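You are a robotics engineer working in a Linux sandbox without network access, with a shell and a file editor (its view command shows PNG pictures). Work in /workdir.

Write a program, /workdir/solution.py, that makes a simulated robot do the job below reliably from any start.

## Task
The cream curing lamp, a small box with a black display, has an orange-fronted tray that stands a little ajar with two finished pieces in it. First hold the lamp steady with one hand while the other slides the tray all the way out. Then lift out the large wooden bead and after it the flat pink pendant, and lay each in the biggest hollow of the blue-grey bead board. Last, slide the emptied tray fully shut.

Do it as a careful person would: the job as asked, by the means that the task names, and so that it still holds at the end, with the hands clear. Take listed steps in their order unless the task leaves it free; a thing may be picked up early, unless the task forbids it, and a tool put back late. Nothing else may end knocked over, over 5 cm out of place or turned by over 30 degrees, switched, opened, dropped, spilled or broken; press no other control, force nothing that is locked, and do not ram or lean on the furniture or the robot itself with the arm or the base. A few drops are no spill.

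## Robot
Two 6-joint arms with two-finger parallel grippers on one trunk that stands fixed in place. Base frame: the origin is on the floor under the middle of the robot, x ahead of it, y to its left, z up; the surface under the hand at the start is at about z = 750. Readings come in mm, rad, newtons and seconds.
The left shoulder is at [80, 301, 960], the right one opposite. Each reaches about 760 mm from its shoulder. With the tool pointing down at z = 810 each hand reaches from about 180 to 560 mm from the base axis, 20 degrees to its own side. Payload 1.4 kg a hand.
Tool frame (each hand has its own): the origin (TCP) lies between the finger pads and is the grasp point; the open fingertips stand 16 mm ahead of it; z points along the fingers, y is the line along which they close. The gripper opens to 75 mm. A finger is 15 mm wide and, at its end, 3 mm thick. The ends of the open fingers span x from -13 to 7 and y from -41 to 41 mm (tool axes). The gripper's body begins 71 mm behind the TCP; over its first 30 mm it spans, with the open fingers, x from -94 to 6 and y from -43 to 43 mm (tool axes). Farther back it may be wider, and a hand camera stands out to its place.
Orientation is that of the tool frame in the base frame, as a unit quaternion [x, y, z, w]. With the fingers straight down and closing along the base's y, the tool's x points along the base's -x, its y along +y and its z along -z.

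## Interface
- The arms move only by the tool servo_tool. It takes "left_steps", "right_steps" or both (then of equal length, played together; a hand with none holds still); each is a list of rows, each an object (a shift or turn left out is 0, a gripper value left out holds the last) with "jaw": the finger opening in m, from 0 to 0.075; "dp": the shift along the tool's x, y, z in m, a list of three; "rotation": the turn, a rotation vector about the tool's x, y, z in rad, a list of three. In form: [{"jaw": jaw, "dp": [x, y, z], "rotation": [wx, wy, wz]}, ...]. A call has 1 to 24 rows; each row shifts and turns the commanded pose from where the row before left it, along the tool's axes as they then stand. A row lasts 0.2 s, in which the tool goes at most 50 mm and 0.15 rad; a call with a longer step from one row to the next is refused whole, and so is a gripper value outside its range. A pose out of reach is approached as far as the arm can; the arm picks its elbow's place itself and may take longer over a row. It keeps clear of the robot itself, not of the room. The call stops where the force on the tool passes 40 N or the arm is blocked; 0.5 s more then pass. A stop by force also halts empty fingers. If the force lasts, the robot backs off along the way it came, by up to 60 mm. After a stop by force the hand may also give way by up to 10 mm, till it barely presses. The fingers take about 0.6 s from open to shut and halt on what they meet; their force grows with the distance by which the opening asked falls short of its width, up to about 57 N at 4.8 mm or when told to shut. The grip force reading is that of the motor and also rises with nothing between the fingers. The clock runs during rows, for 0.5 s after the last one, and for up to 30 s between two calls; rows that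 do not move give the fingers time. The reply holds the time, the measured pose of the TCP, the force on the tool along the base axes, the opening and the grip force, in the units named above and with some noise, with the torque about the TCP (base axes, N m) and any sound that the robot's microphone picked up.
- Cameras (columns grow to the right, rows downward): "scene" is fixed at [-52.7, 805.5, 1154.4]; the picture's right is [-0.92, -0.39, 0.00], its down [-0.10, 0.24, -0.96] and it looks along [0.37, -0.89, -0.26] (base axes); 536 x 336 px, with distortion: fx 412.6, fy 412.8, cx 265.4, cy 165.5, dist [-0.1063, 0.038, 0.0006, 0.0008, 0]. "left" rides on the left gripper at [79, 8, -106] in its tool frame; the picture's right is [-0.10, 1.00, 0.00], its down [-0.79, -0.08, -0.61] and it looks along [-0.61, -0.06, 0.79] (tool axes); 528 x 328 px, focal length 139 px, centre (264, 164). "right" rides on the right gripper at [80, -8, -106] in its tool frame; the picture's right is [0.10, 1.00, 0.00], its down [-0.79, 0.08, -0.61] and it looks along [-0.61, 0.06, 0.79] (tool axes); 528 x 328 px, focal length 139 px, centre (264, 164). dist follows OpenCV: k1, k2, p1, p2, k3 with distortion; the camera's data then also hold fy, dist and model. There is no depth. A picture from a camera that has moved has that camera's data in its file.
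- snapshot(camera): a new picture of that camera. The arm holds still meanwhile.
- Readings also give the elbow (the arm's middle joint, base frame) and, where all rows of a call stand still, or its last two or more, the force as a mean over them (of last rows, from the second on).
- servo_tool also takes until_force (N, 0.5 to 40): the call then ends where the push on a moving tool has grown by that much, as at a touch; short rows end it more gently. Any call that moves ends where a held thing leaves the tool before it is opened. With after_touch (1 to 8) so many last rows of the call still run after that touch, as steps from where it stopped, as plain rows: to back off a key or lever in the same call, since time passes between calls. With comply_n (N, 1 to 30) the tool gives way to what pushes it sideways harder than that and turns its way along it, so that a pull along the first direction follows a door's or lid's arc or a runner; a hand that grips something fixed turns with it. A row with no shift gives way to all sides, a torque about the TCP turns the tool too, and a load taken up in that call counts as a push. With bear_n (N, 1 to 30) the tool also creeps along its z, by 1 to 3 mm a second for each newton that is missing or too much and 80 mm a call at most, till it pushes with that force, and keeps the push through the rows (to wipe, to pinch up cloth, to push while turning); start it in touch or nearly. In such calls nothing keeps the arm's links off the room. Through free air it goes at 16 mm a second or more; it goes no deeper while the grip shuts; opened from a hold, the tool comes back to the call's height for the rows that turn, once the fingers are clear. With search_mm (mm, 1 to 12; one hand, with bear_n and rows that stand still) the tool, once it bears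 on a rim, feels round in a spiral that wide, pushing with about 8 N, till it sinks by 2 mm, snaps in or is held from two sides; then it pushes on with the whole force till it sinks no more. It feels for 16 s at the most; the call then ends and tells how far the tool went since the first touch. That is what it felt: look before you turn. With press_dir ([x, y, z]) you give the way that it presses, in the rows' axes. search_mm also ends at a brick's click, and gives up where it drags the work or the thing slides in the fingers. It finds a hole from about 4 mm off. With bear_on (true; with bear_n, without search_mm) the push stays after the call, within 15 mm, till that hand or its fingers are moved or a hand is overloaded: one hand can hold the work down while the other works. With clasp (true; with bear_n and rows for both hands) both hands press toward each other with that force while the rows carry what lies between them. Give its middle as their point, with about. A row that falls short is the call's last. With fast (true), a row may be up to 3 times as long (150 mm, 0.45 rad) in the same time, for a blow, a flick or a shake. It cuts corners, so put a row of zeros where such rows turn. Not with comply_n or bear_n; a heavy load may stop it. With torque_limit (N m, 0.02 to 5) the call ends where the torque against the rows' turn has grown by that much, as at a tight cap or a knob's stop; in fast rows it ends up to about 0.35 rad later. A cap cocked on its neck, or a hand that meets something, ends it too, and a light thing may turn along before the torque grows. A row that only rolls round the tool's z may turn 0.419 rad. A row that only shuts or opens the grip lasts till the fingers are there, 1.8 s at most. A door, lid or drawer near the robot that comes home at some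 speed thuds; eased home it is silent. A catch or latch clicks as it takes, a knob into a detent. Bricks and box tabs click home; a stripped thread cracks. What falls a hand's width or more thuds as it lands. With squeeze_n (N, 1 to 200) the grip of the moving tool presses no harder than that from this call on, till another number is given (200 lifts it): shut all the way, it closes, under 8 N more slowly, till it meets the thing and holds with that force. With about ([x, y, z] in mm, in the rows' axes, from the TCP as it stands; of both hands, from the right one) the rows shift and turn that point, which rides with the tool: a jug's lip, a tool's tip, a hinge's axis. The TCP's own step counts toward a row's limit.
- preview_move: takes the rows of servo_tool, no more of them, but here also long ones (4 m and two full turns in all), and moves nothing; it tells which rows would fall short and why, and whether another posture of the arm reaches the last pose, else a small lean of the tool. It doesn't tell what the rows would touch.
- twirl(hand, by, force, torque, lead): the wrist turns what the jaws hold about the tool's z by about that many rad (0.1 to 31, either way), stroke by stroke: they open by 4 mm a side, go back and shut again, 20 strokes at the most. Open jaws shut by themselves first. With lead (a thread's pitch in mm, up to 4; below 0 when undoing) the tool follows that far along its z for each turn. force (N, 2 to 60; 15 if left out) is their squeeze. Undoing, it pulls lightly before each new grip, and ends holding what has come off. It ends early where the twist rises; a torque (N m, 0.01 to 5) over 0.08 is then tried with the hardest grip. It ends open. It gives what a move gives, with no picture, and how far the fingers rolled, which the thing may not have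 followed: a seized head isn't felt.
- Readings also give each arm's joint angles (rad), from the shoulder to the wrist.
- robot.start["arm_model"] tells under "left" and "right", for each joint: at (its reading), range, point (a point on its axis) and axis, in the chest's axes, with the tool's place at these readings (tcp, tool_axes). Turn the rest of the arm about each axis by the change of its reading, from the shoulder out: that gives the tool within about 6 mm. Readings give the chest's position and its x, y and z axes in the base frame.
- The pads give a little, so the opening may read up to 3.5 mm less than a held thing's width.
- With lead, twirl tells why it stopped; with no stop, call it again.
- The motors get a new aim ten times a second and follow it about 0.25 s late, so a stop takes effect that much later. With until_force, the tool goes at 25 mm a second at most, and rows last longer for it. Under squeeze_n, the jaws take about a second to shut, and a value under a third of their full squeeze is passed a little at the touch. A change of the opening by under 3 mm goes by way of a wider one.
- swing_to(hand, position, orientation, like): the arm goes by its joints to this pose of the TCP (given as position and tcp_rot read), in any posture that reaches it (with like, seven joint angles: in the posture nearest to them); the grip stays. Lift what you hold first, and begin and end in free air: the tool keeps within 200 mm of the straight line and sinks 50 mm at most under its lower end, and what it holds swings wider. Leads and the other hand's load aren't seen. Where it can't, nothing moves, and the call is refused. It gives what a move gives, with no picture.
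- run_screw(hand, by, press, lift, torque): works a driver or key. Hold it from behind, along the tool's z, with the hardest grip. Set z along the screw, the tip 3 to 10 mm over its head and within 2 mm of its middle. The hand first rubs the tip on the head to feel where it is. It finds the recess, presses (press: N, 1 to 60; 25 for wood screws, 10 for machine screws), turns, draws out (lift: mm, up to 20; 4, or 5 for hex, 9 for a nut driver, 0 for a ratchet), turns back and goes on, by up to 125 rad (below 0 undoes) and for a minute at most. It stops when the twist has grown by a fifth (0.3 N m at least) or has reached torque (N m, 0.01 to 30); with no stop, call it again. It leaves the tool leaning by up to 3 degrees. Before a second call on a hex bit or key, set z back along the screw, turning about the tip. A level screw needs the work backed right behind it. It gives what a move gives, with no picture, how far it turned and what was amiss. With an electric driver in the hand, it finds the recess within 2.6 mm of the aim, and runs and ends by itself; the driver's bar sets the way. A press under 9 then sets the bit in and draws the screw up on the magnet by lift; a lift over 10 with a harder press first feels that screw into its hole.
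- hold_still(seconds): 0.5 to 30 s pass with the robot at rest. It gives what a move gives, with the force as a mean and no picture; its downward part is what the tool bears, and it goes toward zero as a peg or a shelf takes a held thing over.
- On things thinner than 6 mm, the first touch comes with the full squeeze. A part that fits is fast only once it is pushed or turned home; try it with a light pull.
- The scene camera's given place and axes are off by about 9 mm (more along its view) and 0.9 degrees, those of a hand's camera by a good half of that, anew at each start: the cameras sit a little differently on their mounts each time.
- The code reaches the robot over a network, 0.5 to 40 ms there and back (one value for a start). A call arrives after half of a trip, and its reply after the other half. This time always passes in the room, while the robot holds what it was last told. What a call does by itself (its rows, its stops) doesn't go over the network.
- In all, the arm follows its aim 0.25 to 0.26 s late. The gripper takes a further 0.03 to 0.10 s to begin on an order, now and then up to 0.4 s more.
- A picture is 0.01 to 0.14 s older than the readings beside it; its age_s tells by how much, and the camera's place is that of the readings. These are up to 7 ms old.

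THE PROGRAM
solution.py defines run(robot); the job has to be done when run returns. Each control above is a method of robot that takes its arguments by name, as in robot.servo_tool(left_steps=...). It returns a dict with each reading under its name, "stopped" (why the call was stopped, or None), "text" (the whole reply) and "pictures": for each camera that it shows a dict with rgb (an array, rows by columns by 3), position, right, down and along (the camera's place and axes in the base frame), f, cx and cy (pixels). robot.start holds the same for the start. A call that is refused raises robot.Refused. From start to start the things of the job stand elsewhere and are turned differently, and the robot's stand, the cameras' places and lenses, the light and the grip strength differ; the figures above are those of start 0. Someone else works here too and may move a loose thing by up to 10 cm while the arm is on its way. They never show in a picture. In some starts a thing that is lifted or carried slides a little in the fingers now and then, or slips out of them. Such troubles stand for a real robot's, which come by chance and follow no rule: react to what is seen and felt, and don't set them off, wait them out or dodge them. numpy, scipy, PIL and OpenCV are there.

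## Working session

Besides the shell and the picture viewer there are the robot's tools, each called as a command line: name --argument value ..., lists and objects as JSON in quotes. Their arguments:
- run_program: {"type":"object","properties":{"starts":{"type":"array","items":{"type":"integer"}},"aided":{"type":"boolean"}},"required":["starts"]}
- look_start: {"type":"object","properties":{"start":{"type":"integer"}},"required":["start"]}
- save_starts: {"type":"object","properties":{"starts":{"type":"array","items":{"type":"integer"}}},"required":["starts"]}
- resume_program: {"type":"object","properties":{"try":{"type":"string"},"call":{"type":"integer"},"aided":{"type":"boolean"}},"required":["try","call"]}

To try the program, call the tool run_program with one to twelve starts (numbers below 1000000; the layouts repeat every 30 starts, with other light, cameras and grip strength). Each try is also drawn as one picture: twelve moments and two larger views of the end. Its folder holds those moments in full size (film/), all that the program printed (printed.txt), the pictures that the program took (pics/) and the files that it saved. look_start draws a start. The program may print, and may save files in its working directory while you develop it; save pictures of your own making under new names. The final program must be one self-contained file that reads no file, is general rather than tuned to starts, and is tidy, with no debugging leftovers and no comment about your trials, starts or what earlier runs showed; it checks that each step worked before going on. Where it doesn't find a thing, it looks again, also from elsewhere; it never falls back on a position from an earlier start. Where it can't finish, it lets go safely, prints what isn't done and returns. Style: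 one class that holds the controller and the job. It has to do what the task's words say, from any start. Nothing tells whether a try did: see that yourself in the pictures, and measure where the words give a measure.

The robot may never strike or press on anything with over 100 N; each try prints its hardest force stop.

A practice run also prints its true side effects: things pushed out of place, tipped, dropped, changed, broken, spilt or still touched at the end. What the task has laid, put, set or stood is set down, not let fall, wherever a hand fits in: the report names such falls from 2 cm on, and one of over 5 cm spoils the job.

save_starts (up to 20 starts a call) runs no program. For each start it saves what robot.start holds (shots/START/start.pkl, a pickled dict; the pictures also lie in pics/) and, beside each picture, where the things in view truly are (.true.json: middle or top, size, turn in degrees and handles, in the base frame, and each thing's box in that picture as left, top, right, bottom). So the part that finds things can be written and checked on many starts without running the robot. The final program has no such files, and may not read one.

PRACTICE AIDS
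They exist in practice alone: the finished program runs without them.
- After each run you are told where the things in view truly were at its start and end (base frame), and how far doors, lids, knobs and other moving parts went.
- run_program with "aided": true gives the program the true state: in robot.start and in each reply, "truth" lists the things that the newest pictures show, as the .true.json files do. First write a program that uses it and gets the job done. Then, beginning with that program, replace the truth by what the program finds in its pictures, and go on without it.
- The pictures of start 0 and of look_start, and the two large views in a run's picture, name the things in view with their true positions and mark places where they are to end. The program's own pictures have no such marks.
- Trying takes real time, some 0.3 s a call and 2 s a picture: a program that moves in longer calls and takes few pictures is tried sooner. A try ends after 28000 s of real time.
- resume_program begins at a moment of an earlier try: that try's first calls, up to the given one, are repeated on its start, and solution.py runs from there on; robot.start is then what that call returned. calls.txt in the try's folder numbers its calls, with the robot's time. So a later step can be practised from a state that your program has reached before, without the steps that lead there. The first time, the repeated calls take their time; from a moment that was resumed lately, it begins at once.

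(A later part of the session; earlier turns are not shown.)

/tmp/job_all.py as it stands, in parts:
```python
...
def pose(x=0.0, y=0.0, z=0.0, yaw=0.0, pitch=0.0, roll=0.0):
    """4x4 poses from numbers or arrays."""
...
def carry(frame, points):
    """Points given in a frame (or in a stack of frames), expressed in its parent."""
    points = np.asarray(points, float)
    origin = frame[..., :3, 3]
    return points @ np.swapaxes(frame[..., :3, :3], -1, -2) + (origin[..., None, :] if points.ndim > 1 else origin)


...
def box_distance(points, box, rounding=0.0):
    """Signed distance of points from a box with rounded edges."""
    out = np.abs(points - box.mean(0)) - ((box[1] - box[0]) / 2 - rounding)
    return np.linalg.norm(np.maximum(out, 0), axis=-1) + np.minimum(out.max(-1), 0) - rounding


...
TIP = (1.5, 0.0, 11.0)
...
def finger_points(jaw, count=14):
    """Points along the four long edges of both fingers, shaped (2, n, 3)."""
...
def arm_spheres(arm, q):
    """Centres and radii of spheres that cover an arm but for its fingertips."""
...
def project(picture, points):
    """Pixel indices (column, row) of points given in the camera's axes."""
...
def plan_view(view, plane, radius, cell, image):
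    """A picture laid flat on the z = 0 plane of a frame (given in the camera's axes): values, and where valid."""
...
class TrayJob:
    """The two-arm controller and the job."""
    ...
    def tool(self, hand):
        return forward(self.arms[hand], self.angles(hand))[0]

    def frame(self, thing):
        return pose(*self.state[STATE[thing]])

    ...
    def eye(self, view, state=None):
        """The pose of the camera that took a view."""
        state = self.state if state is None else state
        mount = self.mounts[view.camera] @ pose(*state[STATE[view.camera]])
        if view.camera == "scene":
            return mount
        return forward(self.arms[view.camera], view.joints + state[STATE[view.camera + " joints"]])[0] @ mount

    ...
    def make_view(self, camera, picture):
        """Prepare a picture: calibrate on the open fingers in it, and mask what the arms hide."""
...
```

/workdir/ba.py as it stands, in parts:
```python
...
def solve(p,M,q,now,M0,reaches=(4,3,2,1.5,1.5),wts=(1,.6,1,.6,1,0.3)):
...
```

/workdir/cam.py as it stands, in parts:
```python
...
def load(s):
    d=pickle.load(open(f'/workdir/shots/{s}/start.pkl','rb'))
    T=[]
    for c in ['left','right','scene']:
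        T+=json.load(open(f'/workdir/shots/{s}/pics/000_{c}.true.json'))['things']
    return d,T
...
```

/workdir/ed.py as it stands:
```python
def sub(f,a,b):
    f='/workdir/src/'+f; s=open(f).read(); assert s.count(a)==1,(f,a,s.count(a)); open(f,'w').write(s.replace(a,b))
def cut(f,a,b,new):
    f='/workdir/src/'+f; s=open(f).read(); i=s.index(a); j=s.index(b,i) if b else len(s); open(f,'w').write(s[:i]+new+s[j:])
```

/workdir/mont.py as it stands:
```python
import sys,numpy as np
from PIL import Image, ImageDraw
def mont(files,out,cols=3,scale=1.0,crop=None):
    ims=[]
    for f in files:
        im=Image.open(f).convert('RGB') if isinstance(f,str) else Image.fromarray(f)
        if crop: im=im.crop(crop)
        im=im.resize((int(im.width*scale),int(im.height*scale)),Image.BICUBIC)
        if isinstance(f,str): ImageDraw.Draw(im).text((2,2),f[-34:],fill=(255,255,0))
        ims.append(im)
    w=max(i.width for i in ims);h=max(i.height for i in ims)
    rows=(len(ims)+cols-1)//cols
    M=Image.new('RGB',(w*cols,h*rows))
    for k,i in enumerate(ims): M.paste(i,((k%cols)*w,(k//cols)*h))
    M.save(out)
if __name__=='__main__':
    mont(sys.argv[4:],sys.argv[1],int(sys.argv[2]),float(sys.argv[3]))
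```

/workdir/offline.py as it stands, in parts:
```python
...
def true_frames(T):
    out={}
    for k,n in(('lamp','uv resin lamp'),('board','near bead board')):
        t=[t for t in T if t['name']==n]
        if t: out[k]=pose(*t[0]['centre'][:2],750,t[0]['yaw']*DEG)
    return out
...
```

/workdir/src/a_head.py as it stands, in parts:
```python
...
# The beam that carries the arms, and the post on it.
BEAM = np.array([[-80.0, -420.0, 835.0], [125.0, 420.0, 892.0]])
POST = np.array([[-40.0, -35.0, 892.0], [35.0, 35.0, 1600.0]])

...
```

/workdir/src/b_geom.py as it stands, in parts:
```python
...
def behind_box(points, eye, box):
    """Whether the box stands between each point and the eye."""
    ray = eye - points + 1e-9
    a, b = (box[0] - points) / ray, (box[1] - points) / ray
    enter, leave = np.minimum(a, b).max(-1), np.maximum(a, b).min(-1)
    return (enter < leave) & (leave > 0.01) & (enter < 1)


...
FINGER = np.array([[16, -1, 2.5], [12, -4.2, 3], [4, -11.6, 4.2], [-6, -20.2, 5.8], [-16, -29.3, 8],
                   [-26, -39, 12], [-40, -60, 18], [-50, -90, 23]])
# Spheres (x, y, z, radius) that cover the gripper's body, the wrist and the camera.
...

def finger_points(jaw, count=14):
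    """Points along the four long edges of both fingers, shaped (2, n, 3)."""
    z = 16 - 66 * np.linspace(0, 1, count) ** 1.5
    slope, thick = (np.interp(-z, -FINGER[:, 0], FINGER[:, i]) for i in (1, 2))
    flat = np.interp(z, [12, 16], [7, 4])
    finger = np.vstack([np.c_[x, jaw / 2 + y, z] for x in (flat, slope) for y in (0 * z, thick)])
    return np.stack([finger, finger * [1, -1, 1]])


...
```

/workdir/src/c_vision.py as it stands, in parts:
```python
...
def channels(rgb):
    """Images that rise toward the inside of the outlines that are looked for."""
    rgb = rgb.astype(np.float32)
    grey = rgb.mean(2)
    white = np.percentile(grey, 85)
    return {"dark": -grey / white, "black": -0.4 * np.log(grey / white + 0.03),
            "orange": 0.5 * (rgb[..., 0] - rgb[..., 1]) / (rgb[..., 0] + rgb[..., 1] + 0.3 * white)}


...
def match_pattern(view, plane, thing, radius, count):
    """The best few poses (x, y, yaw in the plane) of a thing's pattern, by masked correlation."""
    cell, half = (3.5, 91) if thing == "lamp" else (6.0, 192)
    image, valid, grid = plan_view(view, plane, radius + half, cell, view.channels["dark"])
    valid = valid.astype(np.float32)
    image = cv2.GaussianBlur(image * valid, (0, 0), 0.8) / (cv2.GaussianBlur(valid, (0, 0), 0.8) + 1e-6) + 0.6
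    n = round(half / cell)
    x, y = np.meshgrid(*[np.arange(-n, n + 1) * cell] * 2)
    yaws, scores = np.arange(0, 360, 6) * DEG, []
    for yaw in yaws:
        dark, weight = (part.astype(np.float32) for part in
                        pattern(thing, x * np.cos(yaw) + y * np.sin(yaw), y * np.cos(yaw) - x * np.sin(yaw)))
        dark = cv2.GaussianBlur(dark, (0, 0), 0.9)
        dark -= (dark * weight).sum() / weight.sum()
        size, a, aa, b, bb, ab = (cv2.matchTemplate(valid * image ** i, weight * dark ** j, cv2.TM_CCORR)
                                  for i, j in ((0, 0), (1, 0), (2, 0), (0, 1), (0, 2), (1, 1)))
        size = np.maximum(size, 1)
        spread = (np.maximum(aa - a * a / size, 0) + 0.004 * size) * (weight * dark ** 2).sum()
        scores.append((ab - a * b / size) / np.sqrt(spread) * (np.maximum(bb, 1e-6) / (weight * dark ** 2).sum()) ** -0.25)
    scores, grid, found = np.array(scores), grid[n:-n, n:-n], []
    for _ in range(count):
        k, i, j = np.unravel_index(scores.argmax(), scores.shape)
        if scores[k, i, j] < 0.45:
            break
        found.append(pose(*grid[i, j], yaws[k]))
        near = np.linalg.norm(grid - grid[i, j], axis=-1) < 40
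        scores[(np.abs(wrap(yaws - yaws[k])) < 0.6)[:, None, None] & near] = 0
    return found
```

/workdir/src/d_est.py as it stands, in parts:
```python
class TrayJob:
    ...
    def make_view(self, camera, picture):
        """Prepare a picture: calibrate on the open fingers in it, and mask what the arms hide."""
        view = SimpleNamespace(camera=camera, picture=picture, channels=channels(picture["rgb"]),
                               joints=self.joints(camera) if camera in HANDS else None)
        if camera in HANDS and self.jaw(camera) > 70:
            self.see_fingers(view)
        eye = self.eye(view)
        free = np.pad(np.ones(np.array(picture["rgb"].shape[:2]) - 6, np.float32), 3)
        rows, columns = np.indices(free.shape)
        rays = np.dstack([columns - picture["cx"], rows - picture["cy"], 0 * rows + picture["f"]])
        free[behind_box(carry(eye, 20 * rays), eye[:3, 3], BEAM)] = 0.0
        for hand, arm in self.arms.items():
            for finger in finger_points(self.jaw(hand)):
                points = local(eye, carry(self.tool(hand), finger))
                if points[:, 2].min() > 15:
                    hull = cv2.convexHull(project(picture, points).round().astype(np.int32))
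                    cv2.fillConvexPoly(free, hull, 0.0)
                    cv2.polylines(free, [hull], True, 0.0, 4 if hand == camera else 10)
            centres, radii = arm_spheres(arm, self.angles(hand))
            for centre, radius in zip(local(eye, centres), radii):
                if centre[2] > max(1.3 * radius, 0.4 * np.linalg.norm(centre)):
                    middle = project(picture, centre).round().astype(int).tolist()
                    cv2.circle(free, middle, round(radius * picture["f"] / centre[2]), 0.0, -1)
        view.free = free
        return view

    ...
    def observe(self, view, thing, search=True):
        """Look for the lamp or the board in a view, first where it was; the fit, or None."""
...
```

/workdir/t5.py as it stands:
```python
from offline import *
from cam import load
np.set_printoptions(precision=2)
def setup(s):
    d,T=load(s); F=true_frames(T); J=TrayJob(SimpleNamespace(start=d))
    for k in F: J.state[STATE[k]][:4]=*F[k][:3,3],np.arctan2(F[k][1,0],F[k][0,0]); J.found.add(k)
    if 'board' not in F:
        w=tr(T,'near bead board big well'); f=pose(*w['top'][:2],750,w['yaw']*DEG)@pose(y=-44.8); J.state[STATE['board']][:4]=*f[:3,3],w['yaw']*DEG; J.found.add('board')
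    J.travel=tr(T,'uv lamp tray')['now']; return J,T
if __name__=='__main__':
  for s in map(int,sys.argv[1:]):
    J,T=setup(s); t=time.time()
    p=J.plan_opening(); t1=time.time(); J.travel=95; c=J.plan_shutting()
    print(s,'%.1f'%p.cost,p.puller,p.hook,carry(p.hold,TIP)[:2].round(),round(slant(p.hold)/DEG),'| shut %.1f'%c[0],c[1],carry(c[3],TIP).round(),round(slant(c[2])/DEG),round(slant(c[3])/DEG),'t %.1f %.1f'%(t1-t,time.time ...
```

View /tmp/a.png

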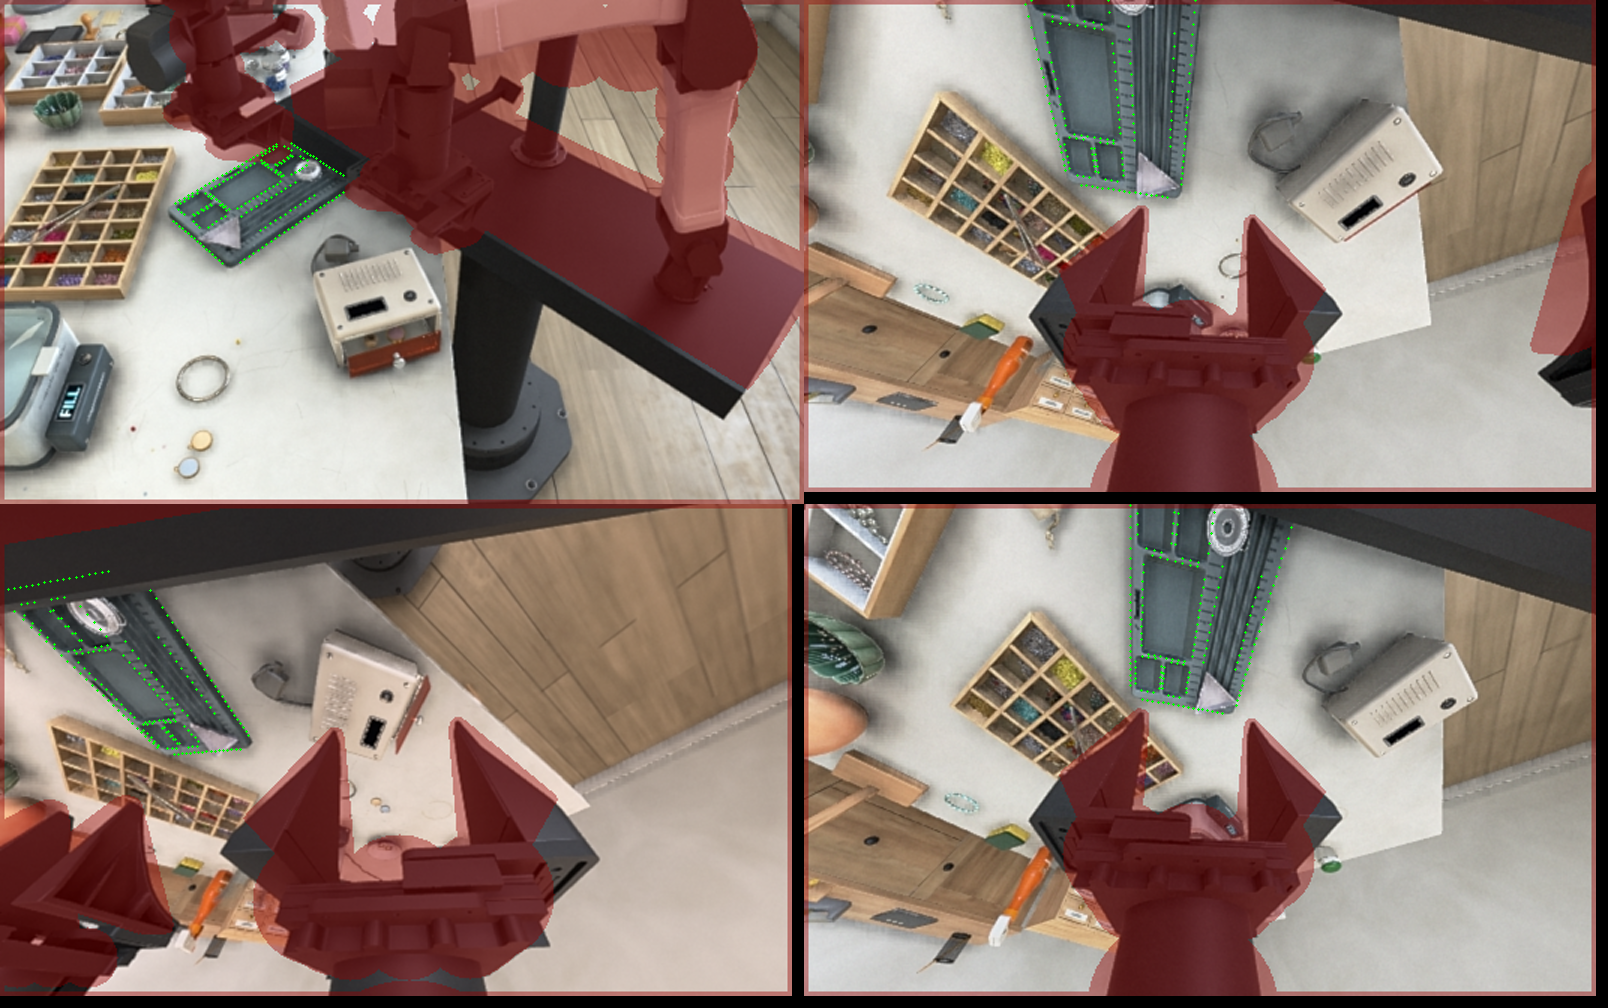

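```bash
cd /workdir && cat > t11.py <<'E'
from offline import *
from scipy.optimize import least_squares
log=pickle.load(open('runs/009_start27/log.pkl','rb'))
J=TrayJob(SimpleNamespace(start=log[0][2]))
V=[]
for i,(n,k,r) in enumerate(log):
    if n=='state': J.state=r['state']; continue
    J.readings.update(r)
    for c,p in r.get('pictures',{}).items():
        v=J.make_view(c,p); V.append(v)
E=[J.eye(v) for v in V]
def ray(k,u,v):
    p=V[k].picture
    f=least_squares(lambda x:project(p,np.r_[x*100,100.])-[u,v],[0,0]).x
    return E[k][:3,3],E[k][:3,:3]@np.r_[f,1]
def tri(*R):
    A=0;b=0
    for o,d in R:
        d=d/np.linalg.norm(d); M=np.eye(3)-np.outer(d,d); A=A+M; b=b+M@o
    x=np.linalg.solve(A,b); return x,[np.linalg.norm(np.cross(x-o,d/np.linalg.norm(d))) for o,d in R]
print(tri(ray(0,484,279),ray(7,357,56)),tri(ray(0,484,279),ray(7,379,56)),tri(ray(0,495,259),ray(7,379,56)))
ims=[cv2.resize((np.clip(V[k].picture['rgb']/255.,0,1)**.5*255).astype(np.uint8)[y:y+130,x:x+200],None,fx=4,fy=4,interpolation=cv2.INTER_CUBIC) for k,x,y in((0,336,170),(7,280,0))]
mont(ims,'/tmp/a.png',2)
E
OMP_NUM_THREADS=1 python3 t11.py
```

```text
(array([148.8, 441.7, 785.1]), [np.float64(2.1172077905777895), np.float64(2.1172077905776554)]) (array([146.3, 450.6, 803.8]), [np.float64(14.481562476627545), np.float64(14.481562476627504)]) (array([154.3, 435.6, 858. ]), [np.float64(1.3085254357000549), np.float64(1.3085254357001324)])
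```

View /tmp/a.png

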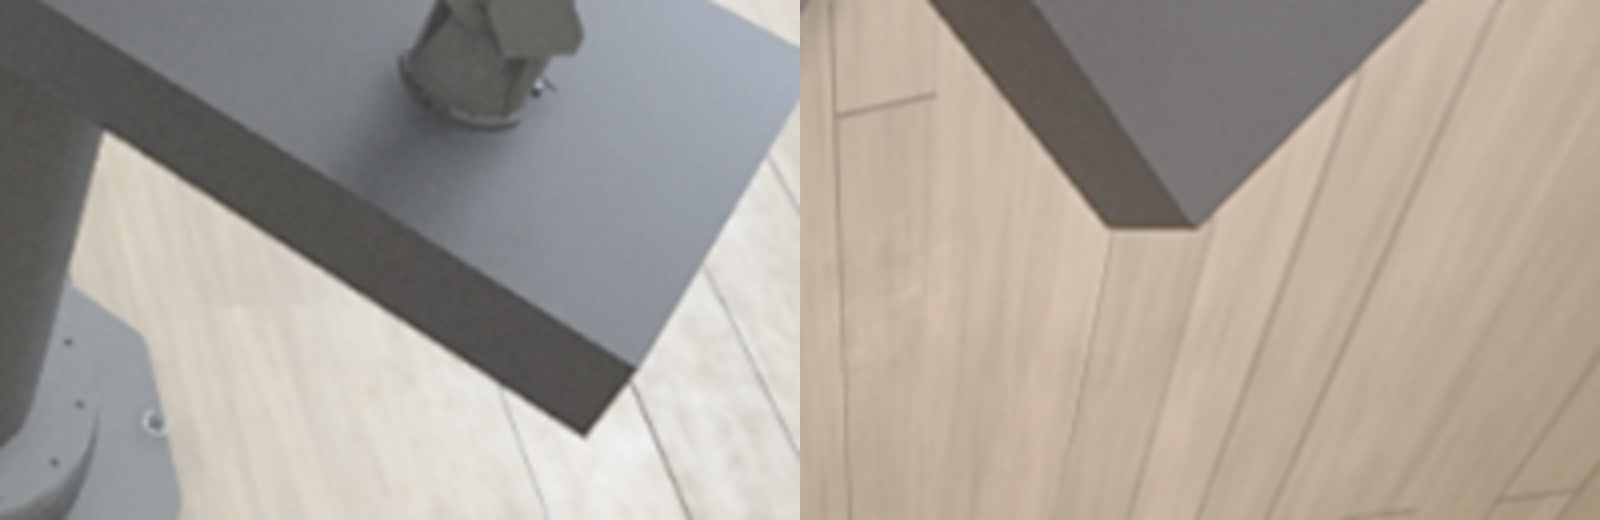

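```bash
cd /workdir && python3 - <<'E'
from ed import *
sub('a_head.py','BEAM = np.array([[-80.0, -420.0, 835.0], [125.0, 420.0, 892.0]])\nPOST = np.array([[-40.0, -35.0, 892.0], [35.0, 35.0, 1600.0]])','BEAM = np.array([[-90.0, -440.0, 788.0], [152.0, 440.0, 854.0]])\nPOST = np.array([[-45.0, -40.0, 0.0], [45.0, 40.0, 1600.0]])')
E
cat > t12.py <<'E'
from offline import *
from cam import load
from scipy.optimize import minimize
rows=pickle.load(open('/tmp/probe_rows.pkl','rb'))
d,T=load(0); J=TrayJob(SimpleNamespace(start=d))
R=[r for r in rows if r[4] in('ok','body')]
y=np.array([r[4]=='body' for r in R]); side=np.array([1 if r[0]=='left' else -1 for r in R])
C=np.array([arm_spheres(J.arms[r[0]],r[2])[0] for r in R]); rad=arm_spheres(J.arms['left'],R[0][2])[1]
Fp=np.array([carry(r[1],finger_points(75).reshape(-1,3)) for r in R])
g=box_distance(C,BEAM)-rad
ax=np.stack([60+0*side,300*side],-1)[:,None]
t=np.hypot(np.linalg.norm(C[...,:2]-ax,axis=-1),np.maximum(C[...,2]-1000,0))-rad
X=np.stack([g[:,:9].min(1),g[:,14],box_distance(Fp,BEAM).min(1),t[:,:15].min(1)],1)
r=minimize(lambda p:np.logaddexp(0,np.where(y,1,-1)*(X-p).min(1)/3).sum(),[10,0,10,40],method='Powell'); m=(X-r.x).min(1)
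print(r.fun,r.x,np.sort(m[y])[-6:],np.sort(m[~y])[:6])
for k in np.argsort(-m*y)[:4]: print(X[k],carry(R[k][1],TIP),R[k][5])
# finger base corner
v=J.make_view('right',d['pictures']['right']); M=np.linalg.solve(J.tool('right'),J.eye(v))
ray=M[:3,:3]@np.array([150-264,210-164,139.]); print(M[:3,3]+ray*(7-M[0,3])/ray[0])
ray=M[:3,:3]@np.array([358-264,210-164,139.]); print(M[:3,3]+ray*(7-M[0,3])/ray[0])
# colours
from t5 import setup
np.set_printoptions(precision=2)
out=[]
for s in range(30):
    J,T=setup(s); d,_=load(s)
    for c,p in d['pictures'].items():
        v=J.make_view(c,p); rgb=p['rgb'].astype(np.float32)
        im,valid,grid=plan_view(v,np.linalg.solve(J.eye(v),J.frame('board')@pose(z=15)),90,3,rgb)
        if valid.mean()<.6: continue
        grey=rgb.mean(2); lo,hi=np.percentile(grey,[75,92]); w=np.median(rgb[(grey>=lo)&(grey<=hi)],0)
        b=np.median(im[valid],0)/w
        out.append(np.r_[s,b.mean(),np.log(b[2]/b[0]),np.log(b[1]/b[0])])
out=np.array(out); print(len(out),np.percentile(out[:,1:],[0,5,25,50,75,95,100],axis=0))
E
OMP_NUM_THREADS=1 python3 t12.py; cat t1.py
```

```text
26.820228263522786 [ 11.4 -10.9   7.2  42.8] [ 1.3  1.6  2.6  3.1  3.3 11.2] [-4.9 -4.5 -1.  -0.2  0.7  0.9]
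[59.  71.7 24.4 54. ] [194.6 386.2 822.1] 10.0
[32.9 48.8 10.5 75.6] [197.5 175.1 800.7] 4.0
[57.9 73.9 10.3 54.2] [201.1 321.3 864.9] 7.0
[ 52.5 102.    9.8  64.9] [198.9 314.1 850.3] 4.0
[  7.  -68.  -71.2]
[  7.   64.4 -62.7]
68 [[ 0.38 -0.14 -0.06]
 [ 0.42  0.16  0.12]
 [ 0.49  0.21  0.14]
 [ 0.52  0.22  0.14]
 [ 0.55  0.24  0.15]
 [ 0.62  0.26  0.16]
 [ 0.76  0.27  0.17]]
from offline import *
from cam import load
for s in map(int,sys.argv[1:]):
    d,T=load(s); F=true_frames(T); J=TrayJob(SimpleNamespace(start=d)); t=time.time(); line=f'{s} '
    for c in('scene','left','right'):
        v=J.make_view(c,d['pictures'][c])
        for k in('lamp','board'):
            J.found.discard(k); st=J.state.copy(),J.covariance.copy()
            f=J.observe(v,k); x=' '.join('%.2f/%d/%.2f/%.2f%s'%(f.quality,f.support,f.likeness,f.shown,'*' if np.linalg.norm((J.eye(v)@f.frame-F[k])[:3,3])<70 and (J.eye(v)@f.frame)[:3,0]@F[k][:3,0]>.95 else '') for f in J.fits)
            print(s,c,k,x)
            J.state,J.covariance=st
    print('time',time.time()-t)
```

```bash
cd /workdir && python3 - <<'E'
from ed import *
sub('c_vision.py','''    white = np.percentile(grey, 85)
    return {"dark": -grey / white, "black": -0.4 * np.log(grey / white + 0.03),
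''','''    low, white, high = np.percentile(grey, [75, 85, 92])
    tint = np.log((cv2.GaussianBlur(rgb, (0, 0), 1) + 4) / (np.median(rgb[(grey >= low) & (grey <= high)], 0) + 4))
    slate = ((tint[..., 1:] - tint[..., :1] - [0.14, 0.22]) ** 2).sum(2) / 0.16 ** 2 + ((tint.mean(2) + 0.7) / 0.65) ** 4
    return {"dark": -grey / white, "black": -0.4 * np.log(grey / white + 0.03), "slate": np.float32(np.exp(-slate)),
''')
sub('c_vision.py','''    cell, half = (3.5, 91) if thing == "lamp" else (6.0, 192)
    image, valid, grid = plan_view(view, plane, radius + half, cell, view.channels["dark"])''','''    cell, half, channel = (3.5, 91, "dark") if thing == "lamp" else (6.0, 192, "slate")
    image, valid, grid = plan_view(view, plane, radius + half, cell, view.channels[channel])''')
sub('c_vision.py','(0, 0), 0.8) + 1e-6) + 0.6','(0, 0), 0.8) + 1e-6) + 0.6 * (thing == "lamp")')
sub('b_geom.py','[-50, -90, 23]])','[-50, -90, 23], [-68, -90, 30]])')
sub('b_geom.py','z = 16 - 66 * np.linspace(0, 1, count) ** 1.5','z = 16 - 84 * np.linspace(0, 1, count) ** 1.7')
sub('b_geom.py','def finger_points(jaw, count=14):','def finger_points(jaw, count=16):')
sub('d_est.py','''        free[behind_box(carry(eye, 20 * rays), eye[:3, 3], BEAM)] = 0.0
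''','''        free[behind_box(carry(eye, 20 * rays), eye[:3, 3], BEAM + [[-5], [5]])] = 0.0
''')
E
cat > t1.py <<'E'
from offline import *
from cam import load
for s in map(int,sys.argv[1:]):
    d,T=load(s); F=true_frames(T); J=TrayJob(SimpleNamespace(start=d)); t=time.time(); line=f'{s} '
    for c in('scene','left','right'):
        v=J.make_view(c,d['pictures'][c])
        for k in('board',):
            if k not in F: continue
            J.found.discard(k); st=J.state.copy(),J.covariance.copy()
            shown=plan_view(v,np.linalg.solve(J.eye(v),F[k]@pose(z=15)),90,3,v.free)[1].mean()
            f=J.observe(v,k); x=' '.join('%.2f/%d/%.2f%s%s'%(g.quality,g.support,g.likeness,'*' if np.linalg.norm((J.eye(v)@g.frame-F[k])[:3,3])<70 and (J.eye(v)@g.frame)[:3,0]@F[k][:3,0]>.95 else '','!' if g is f else '') for g in J.fits)
            print(s,c,'%.1f'%shown,x)
            J.state,J.covariance=st
E
(OMP_NUM_THREADS=1 python3 t1.py $(seq 0 14) > /tmp/o1 & OMP_NUM_THREADS=1 python3 t1.py $(seq 15 29) > /tmp/o2; wait); cat /tmp/o1 /tmp/o2
```

```text
0 scene 1.0 0.22/22/0.11 0.23/23/0.12 0.22/21/0.09 0.17/18/0.11
0 left 1.0 0.72/62/0.35*! 0.29/29/0.05 0.18/17/0.08 0.16/16/0.07
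0 right 0.5 0.79/42/0.34* 0.47/31/0.14 0.22/11/0.00 0.19/8/0.00
1 scene 1.0 0.66/70/0.43* 0.29/31/0.07 0.30/31/0.21* 0.25/26/0.01
1 left 0.8 0.43/30/0.10 0.73/53/0.42* 0.35/16/0.00 0.40/14/0.00
1 right 0.6 0.78/61/0.44*! 0.51/33/0.17 0.38/20/0.00 0.45/21/0.00
2 scene 1.0 0.72/64/0.48*! 0.35/33/0.02 0.17/18/0.02 0.13/13/0.04
2 left 0.9 0.68/58/0.47* 0.41/31/0.14 0.46/27/0.34* 0.31/18/0.14
2 right 0.5 0.45/34/0.10 0.69/43/0.44* 0.33/17/0.11 0.35/17/0.01
3 scene 1.0 0.51/54/0.08 0.87/92/0.53*! 0.17/13/-0.06 0.17/11/-0.01
3 left 1.0 0.56/59/0.36* 0.37/38/0.10 0.37/24/0.20 0.31/23/0.14
3 right 0.3 0.28/18/0.08 0.29/21/0.09 0.24/10/0.00 0.14/6/0.07
4 scene 0.0 0.36/19/-0.09 0.38/19/0.04 0.33/16/0.08 0.25/16/0.03
4 left 0.8 0.94/72/0.58*! 0.42/28/0.04 0.39/20/0.08 0.54/28/0.27*
4 right 1.0 0.95/82/0.64*! 0.40/33/0.13 0.46/44/0.27* 0.31/30/0.08
5 scene 0.8 0.83/60/0.49*! 0.37/29/0.04 0.26/27/0.04 0.18/19/-0.02
5 left 1.0 0.21/22/0.01 0.17/18/0.07 0.23/24/0.04 0.23/23/0.13*
5 right 0.8 0.24/16/0.08 0.89/56/0.54* 0.11/8/0.05 0.38/20/0.06
6 scene 1.0 0.36/38/0.01 0.86/90/0.45*! 0.24/25/0.00 0.48/51/0.27*
6 left 1.0 0.84/82/0.48*! 0.48/48/0.06 0.38/34/0.06 0.48/38/0.21*
6 right 0.9 0.96/90/0.48*! 0.43/39/0.04 0.22/18/0.04 0.19/16/0.05
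8 scene 1.0 0.65/68/0.30* 0.40/42/0.05 0.27/28/0.12* 0.28/30/0.03
8 left 0.5 0.47/34/0.27* 0.43/25/0.08 0.28/17/0.17* 0.42/22/0.12
8 right 0.7 0.48/35/0.15 0.82/58/0.32* 0.45/25/0.11 0.53/31/0.23*
9 scene 1.0 0.94/100/0.46*! 0.35/37/-0.02 0.22/22/-0.04 0.23/24/0.08
9 left 0.9 0.94/82/0.49*! 0.48/45/0.02 0.69/54/0.29* 0.41/31/0.06
9 right 0.9 0.93/90/0.51*! 0.45/42/-0.00 0.16/15/0.01 0.20/18/0.07
10 scene 0.7 0.17/15/0.04 0.12/11/-0.03 0.37/31/0.08 0.21/10/0.00
10 left 0.7 0.77/49/0.40* 0.32/21/-0.04 0.34/30/0.12* 0.38/18/0.16
10 right 0.9 0.42/37/0.07 0.67/55/0.28* 0.72/59/0.53* 0.35/30/0.08
11 scene 1.0 0.83/88/0.53*! 0.34/36/0.08 0.42/44/0.21* 0.16/17/0.05
11 left 0.8 0.47/34/0.08 0.90/55/0.46* 0.14/8/0.02 0.16/13/0.08
11 right 0.9 0.87/78/0.48*! 0.34/31/0.02 0.18/17/0.08 0.09/7/0.09
12 scene 0.5 0.78/45/0.00* 0.62/18/0.00 0.51/16/0.00 0.44/17/0.00
12 left 0.9 0.42/42/0.09 0.35/23/0.09 0.36/25/0.04 0.89/78/0.45*!
12 right 0.5 0.90/50/0.46* 0.47/32/0.08 0.45/27/0.00 0.65/33/0.00*
13 scene 1.0 0.71/75/0.52*! 0.34/36/0.03 0.33/35/0.21* 0.25/26/0.07
13 left 0.9 0.71/68/0.50*! 0.40/33/0.16 0.47/44/0.27* 0.38/30/0.06
13 right 0.3 0.75/25/0.00* 0.54/29/0.00 0.34/21/0.06 0.33/16/0.09*
14 scene 1.0 0.30/31/-0.02 0.71/75/0.51*! 0.17/18/0.01 0.25/26/0.22*
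14 left 1.0 0.32/31/0.09* 0.29/29/0.16 0.16/17/0.10 0.11/11/0.02
14 right 0.9 0.71/59/0.37* 0.31/25/0.01 0.73/61/0.42*! 0.44/37/0.11
15 scene 1.0 0.69/73/0.49* 0.38/40/0.04 0.40/38/0.24* 0.17/17/0.00
15 left 0.7 0.76/35/0.52* 0.41/23/0.03 0.43/14/0.00 0.22/11/0.00
15 right 0.7 0.86/67/0.46*! 0.46/40/0.04 0.43/35/0.21* 0.26/24/0.00
16 scene 1.0 0.49/52/0.33 0.33/34/0.02 0.50/53/0.37* 0.38/40/0.01
16 left 1.0 0.59/63/0.33* 0.38/40/-0.00 0.29/31/0.20 0.27/29/0.05
16 right 0.4 0.95/55/0.00* 0.60/37/0.09 0.46/36/0.18* 0.34/24/0.03
17 scene 1.0 0.89/94/0.56*! 0.48/50/0.06 0.31/33/0.03 0.41/43/0.26
17 left 0.8 0.67/56/0.31* 0.34/32/0.09 0.39/35/0.16* 0.12/7/0.13
17 right 0.5 0.78/49/0.37* 0.53/36/0.11 0.11/8/0.07 0.09/6/0.08
18 scene 0.9 0.45/34/0.13 0.58/44/0.21* 0.15/11/0.05 0.17/14/0.05
18 left 1.0 0.67/64/0.34* 0.42/36/0.08 0.13/13/0.11 0.14/14/0.07
18 right 0.8 0.78/77/0.35*! 0.45/44/0.14 0.30/30/0.11* 0.26/26/0.13
19 scene 1.0 0.39/41/0.14* 0.45/47/0.02 0.20/21/0.09 0.67/70/0.24*
19 left 1.0 0.39/41/0.14* 0.45/47/-0.00 0.67/70/0.22* 0.46/49/-0.01
19 right 0.4 0.27/19/0.23* 0.23/14/0.23 0.39/16/0.00 0.70/19/0.00
20 scene 0.5 0.31/16/0.00 0.31/15/0.00 0.78/47/0.58* 0.12/7/0.03
20 left 1.0 0.87/89/0.52*! 0.42/42/0.07 0.17/17/0.05 0.16/16/0.06
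20 right 1.0 0.96/93/0.62*! 0.31/27/-0.01 0.37/32/0.20* 0.31/31/0.04
21 scene 1.0 0.49/51/0.05 0.92/97/0.59*! 0.34/35/0.04 0.43/45/0.24*
21 left 0.1 0.55/13/0.00 0.84/10/0.00 0.21/5/0.00 0.33/3/0.00
21 right 0.4 0.36/24/0.05 0.33/28/0.10 0.24/21/0.05 0.34/10/0.00
22 scene 1.0 0.86/91/0.54*! 0.41/43/0.07 0.32/33/0.02 0.41/43/0.21*
22 left 0.5 0.72/38/0.48* 0.24/15/0.09 0.27/17/0.09 0.60/32/0.33*
22 right 0.8 0.76/56/0.39* 0.44/35/0.10 0.18/17/0.09 0.18/15/0.06
23 scene 0.8 0.16/16/0.05 0.13/14/0.06 0.27/28/0.10 0.62/55/0.14*
23 left 0.7 0.38/25/0.05 0.30/23/0.12 0.29/23/0.26* 0.35/25/0.06
23 right 0.6 0.92/65/0.60*! 0.44/28/0.11 0.17/11/0.00 0.16/12/0.05
24 scene 1.0 0.50/53/0.03 0.64/67/0.39* 0.14/13/0.03 0.14/11/-0.01
24 left 0.4 0.82/33/0.00* 0.52/24/0.00 0.31/17/-0.15 0.35/19/0.11
24 right 0.5 0.86/63/0.56*! 0.49/33/0.14 0.52/25/0.16 0.34/16/0.13
25 scene 0.5 0.84/38/0.00* 0.39/17/0.00 0.40/19/0.09 0.28/20/0.04
25 left 0.5 0.74/45/0.26* 0.57/33/0.20 0.45/19/0.00* 0.25/11/0.00
25 right 0.6 0.82/55/0.36* 0.54/38/0.03 0.48/28/0.19 0.40/27/0.20
26 scene 1.0 0.80/79/0.53*! 0.26/24/0.02 0.13/12/0.02 0.13/12/-0.00
26 left 1.0 0.93/99/0.54*! 0.53/56/0.05 0.18/19/0.03 0.33/10/0.00
26 right 0.7 0.62/52/0.46* 0.33/22/-0.07 0.17/15/0.09* 0.05/4/0.02
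27 scene 1.0 0.85/73/0.51*! 0.20/20/-0.03 0.10/10/0.04 0.19/19/0.02
27 left 1.0 0.72/70/0.50*! 0.32/29/0.15 0.24/25/0.06 0.32/33/0.22*
27 right 1.0 0.93/75/0.60*! 0.33/27/0.14 0.22/13/0.13 0.63/38/0.35*
28 scene 1.0 0.72/76/0.36*! 0.51/54/0.03 0.71/75/0.35* 0.40/42/0.16*
28 left 1.0 0.45/48/0.08 0.78/83/0.39*! 0.39/41/0.11 0.46/48/0.30*
28 right 0.8 0.80/64/0.39*! 0.34/31/-0.00 0.15/14/0.09 0.11/11/0.05
29 scene 1.0 0.36/38/-0.01 0.92/97/0.57*! 0.14/15/0.04 0.14/15/0.04
29 left 0.5 0.74/54/0.49* 0.31/26/0.04 0.38/34/0.17 0.22/20/0.10
29 right 1.0 0.81/81/0.46*! 0.39/39/-0.03 0.22/21/0.03 0.19/16/0.06
```

```bash
cd /workdir && cat > t13.py <<'E'
from offline import *
ims=[];flat=[]
for run in ('009_start0','009_start12'):
    log=pickle.load(open(f'runs/{run}/log.pkl','rb'))
    J=TrayJob(SimpleNamespace(start=log[0][2]))
    for i,(n,k,r) in enumerate(log):
        if n=='state':
            J.state=r['state']
            if 50<i<66:
                v=last; ims.append(v.picture['rgb'])
                im,valid,g=plan_view(v,np.linalg.solve(J.eye(v),J.frame('lamp')@pose(y=-110,z=18)),66,.33,v.picture['rgb']); flat.append(im[::-1].copy())
            continue
        J.readings.update(r)
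        for c,p in r.get('pictures',{}).items(): last=J.make_view(c,p)
mont(ims[:6],'/tmp/a.png',3); mont(flat,'/tmp/b.png',4)
E
OMP_NUM_THREADS=1 python3 t13.py
```

```text
(no output)
```

View /tmp/a.png

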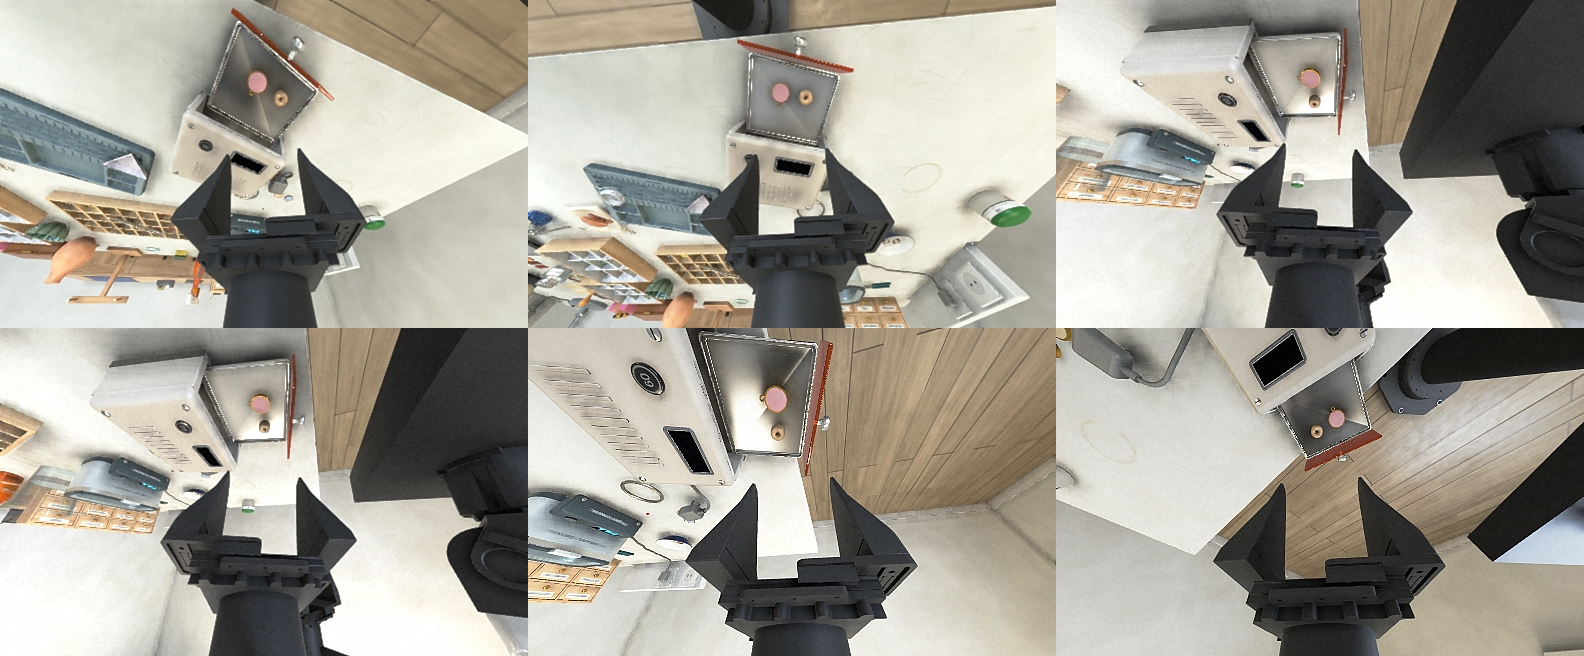

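View /tmp/b.png

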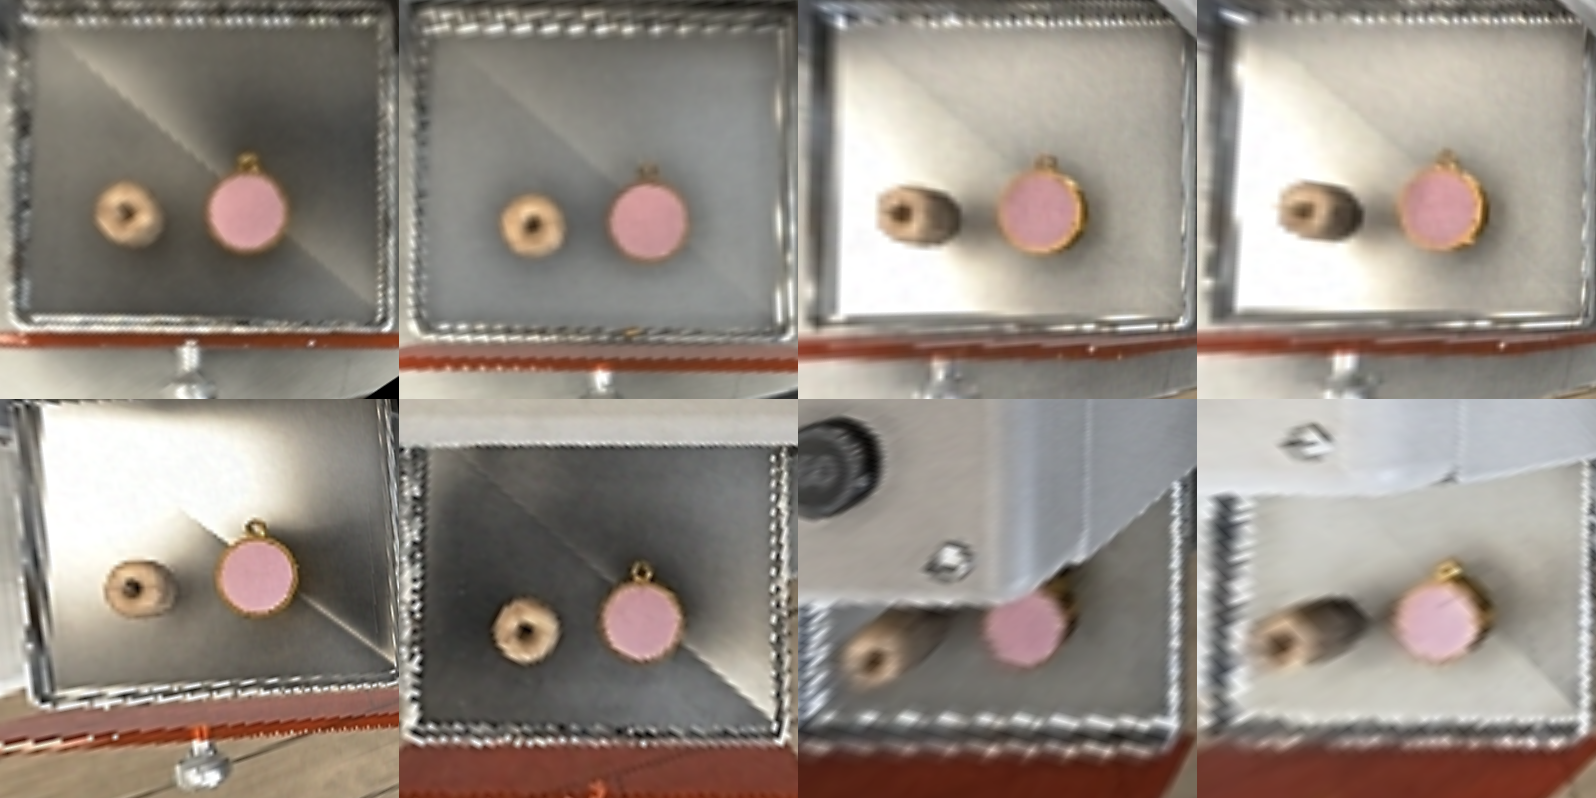

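```bash
cd /workdir && cat > t14.py <<'E'
from offline import *
np.set_printoptions(precision=2)
def tint_of(rgb,s=.6):
    rgb=rgb.astype(np.float32); grey=rgb.mean(2); low,high=np.percentile(grey,[75,92])
    return np.log((cv2.GaussianBlur(rgb,(0,0),s)+4)/(np.median(rgb[(grey>=low)&(grey<=high)],0)+4))
ims=[]
for run in ('009_start0','009_start12'):
    log=pickle.load(open(f'runs/{run}/log.pkl','rb'))
    J=TrayJob(SimpleNamespace(start=log[0][2]))
    for i,(n,k,r) in enumerate(log):
        if n=='state':
            J.state=r['state']
            if 50<i<66:
                v=last; t=tint_of(v.picture['rgb']); f=np.dstack([t[...,0]-t[...,1],t[...,1]-t[...,2],t.mean(2)]).astype(np.float32)
                o=[]
                for (x,y,z),r0,r1 in(((-22,-117,22),3,7),((15,-115,18),0,9),((15,-115,18),12,13.5),((0,-85,14),0,15)):
                    im,valid,g=plan_view(v,np.linalg.solve(J.eye(v),J.frame('lamp')@pose(x,y,z)),20,.5,f); R=np.hypot(g[...,0],g[...,1])
                    o.append(np.median(im[(R>=r0)&(R<r1)],0))
                print(*o)
                if len(ims)<12:
                    ims+= [v.picture['rgb'],np.clip(128+f[...,[0,1,1]]*[250,250,-250],0,255).astype(np.uint8)]
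            continue
        J.readings.update(r)
        for c,p in r.get('pictures',{}).items(): last=J.make_view(c,p)
mont([ims[i] for i in (0,2,8,1,3,9)],'/tmp/a.png',3)
E
OMP_NUM_THREADS=1 python3 t14.py
```

```text
[ 0.19  0.21 -0.39] [ 0.29 -0.05 -0.29] [ 0.25  0.13 -0.67] [ 0.04  0.06 -0.77]
[ 0.19  0.21 -0.38] [ 0.28 -0.06 -0.32] [ 0.19  0.01 -0.64] [ 0.   -0.01 -0.55]
[ 0.17  0.17 -0.67] [ 0.27 -0.05 -0.34] [ 0.24  0.17 -0.46] [ 0.03  0.04 -0.24]
[ 0.16  0.17 -0.63] [ 0.28 -0.05 -0.34] [ 0.25  0.13 -0.45] [ 0.03  0.04 -0.23]
[ 0.07  0.1  -0.37] [ 0.18  0.08 -0.7 ] [ 0.07  0.06 -0.7 ] [0.01 0.02 0.05]
[ 0.19  0.22 -0.45] [ 0.25 -0.07 -0.22] [ 0.21  0.13 -0.65] [ 0.01  0.   -1.04]
[ 0.14  0.13 -1.01] [ 0.26 -0.05 -0.24] [ 0.14 -0.04 -0.24] [ 0.   -0.03 -0.18]
[ 0.14  0.15 -0.78] [ 0.17 -0.07 -0.09] [ 0.17  0.09 -0.35] [ 0.    0.02 -0.13]
```

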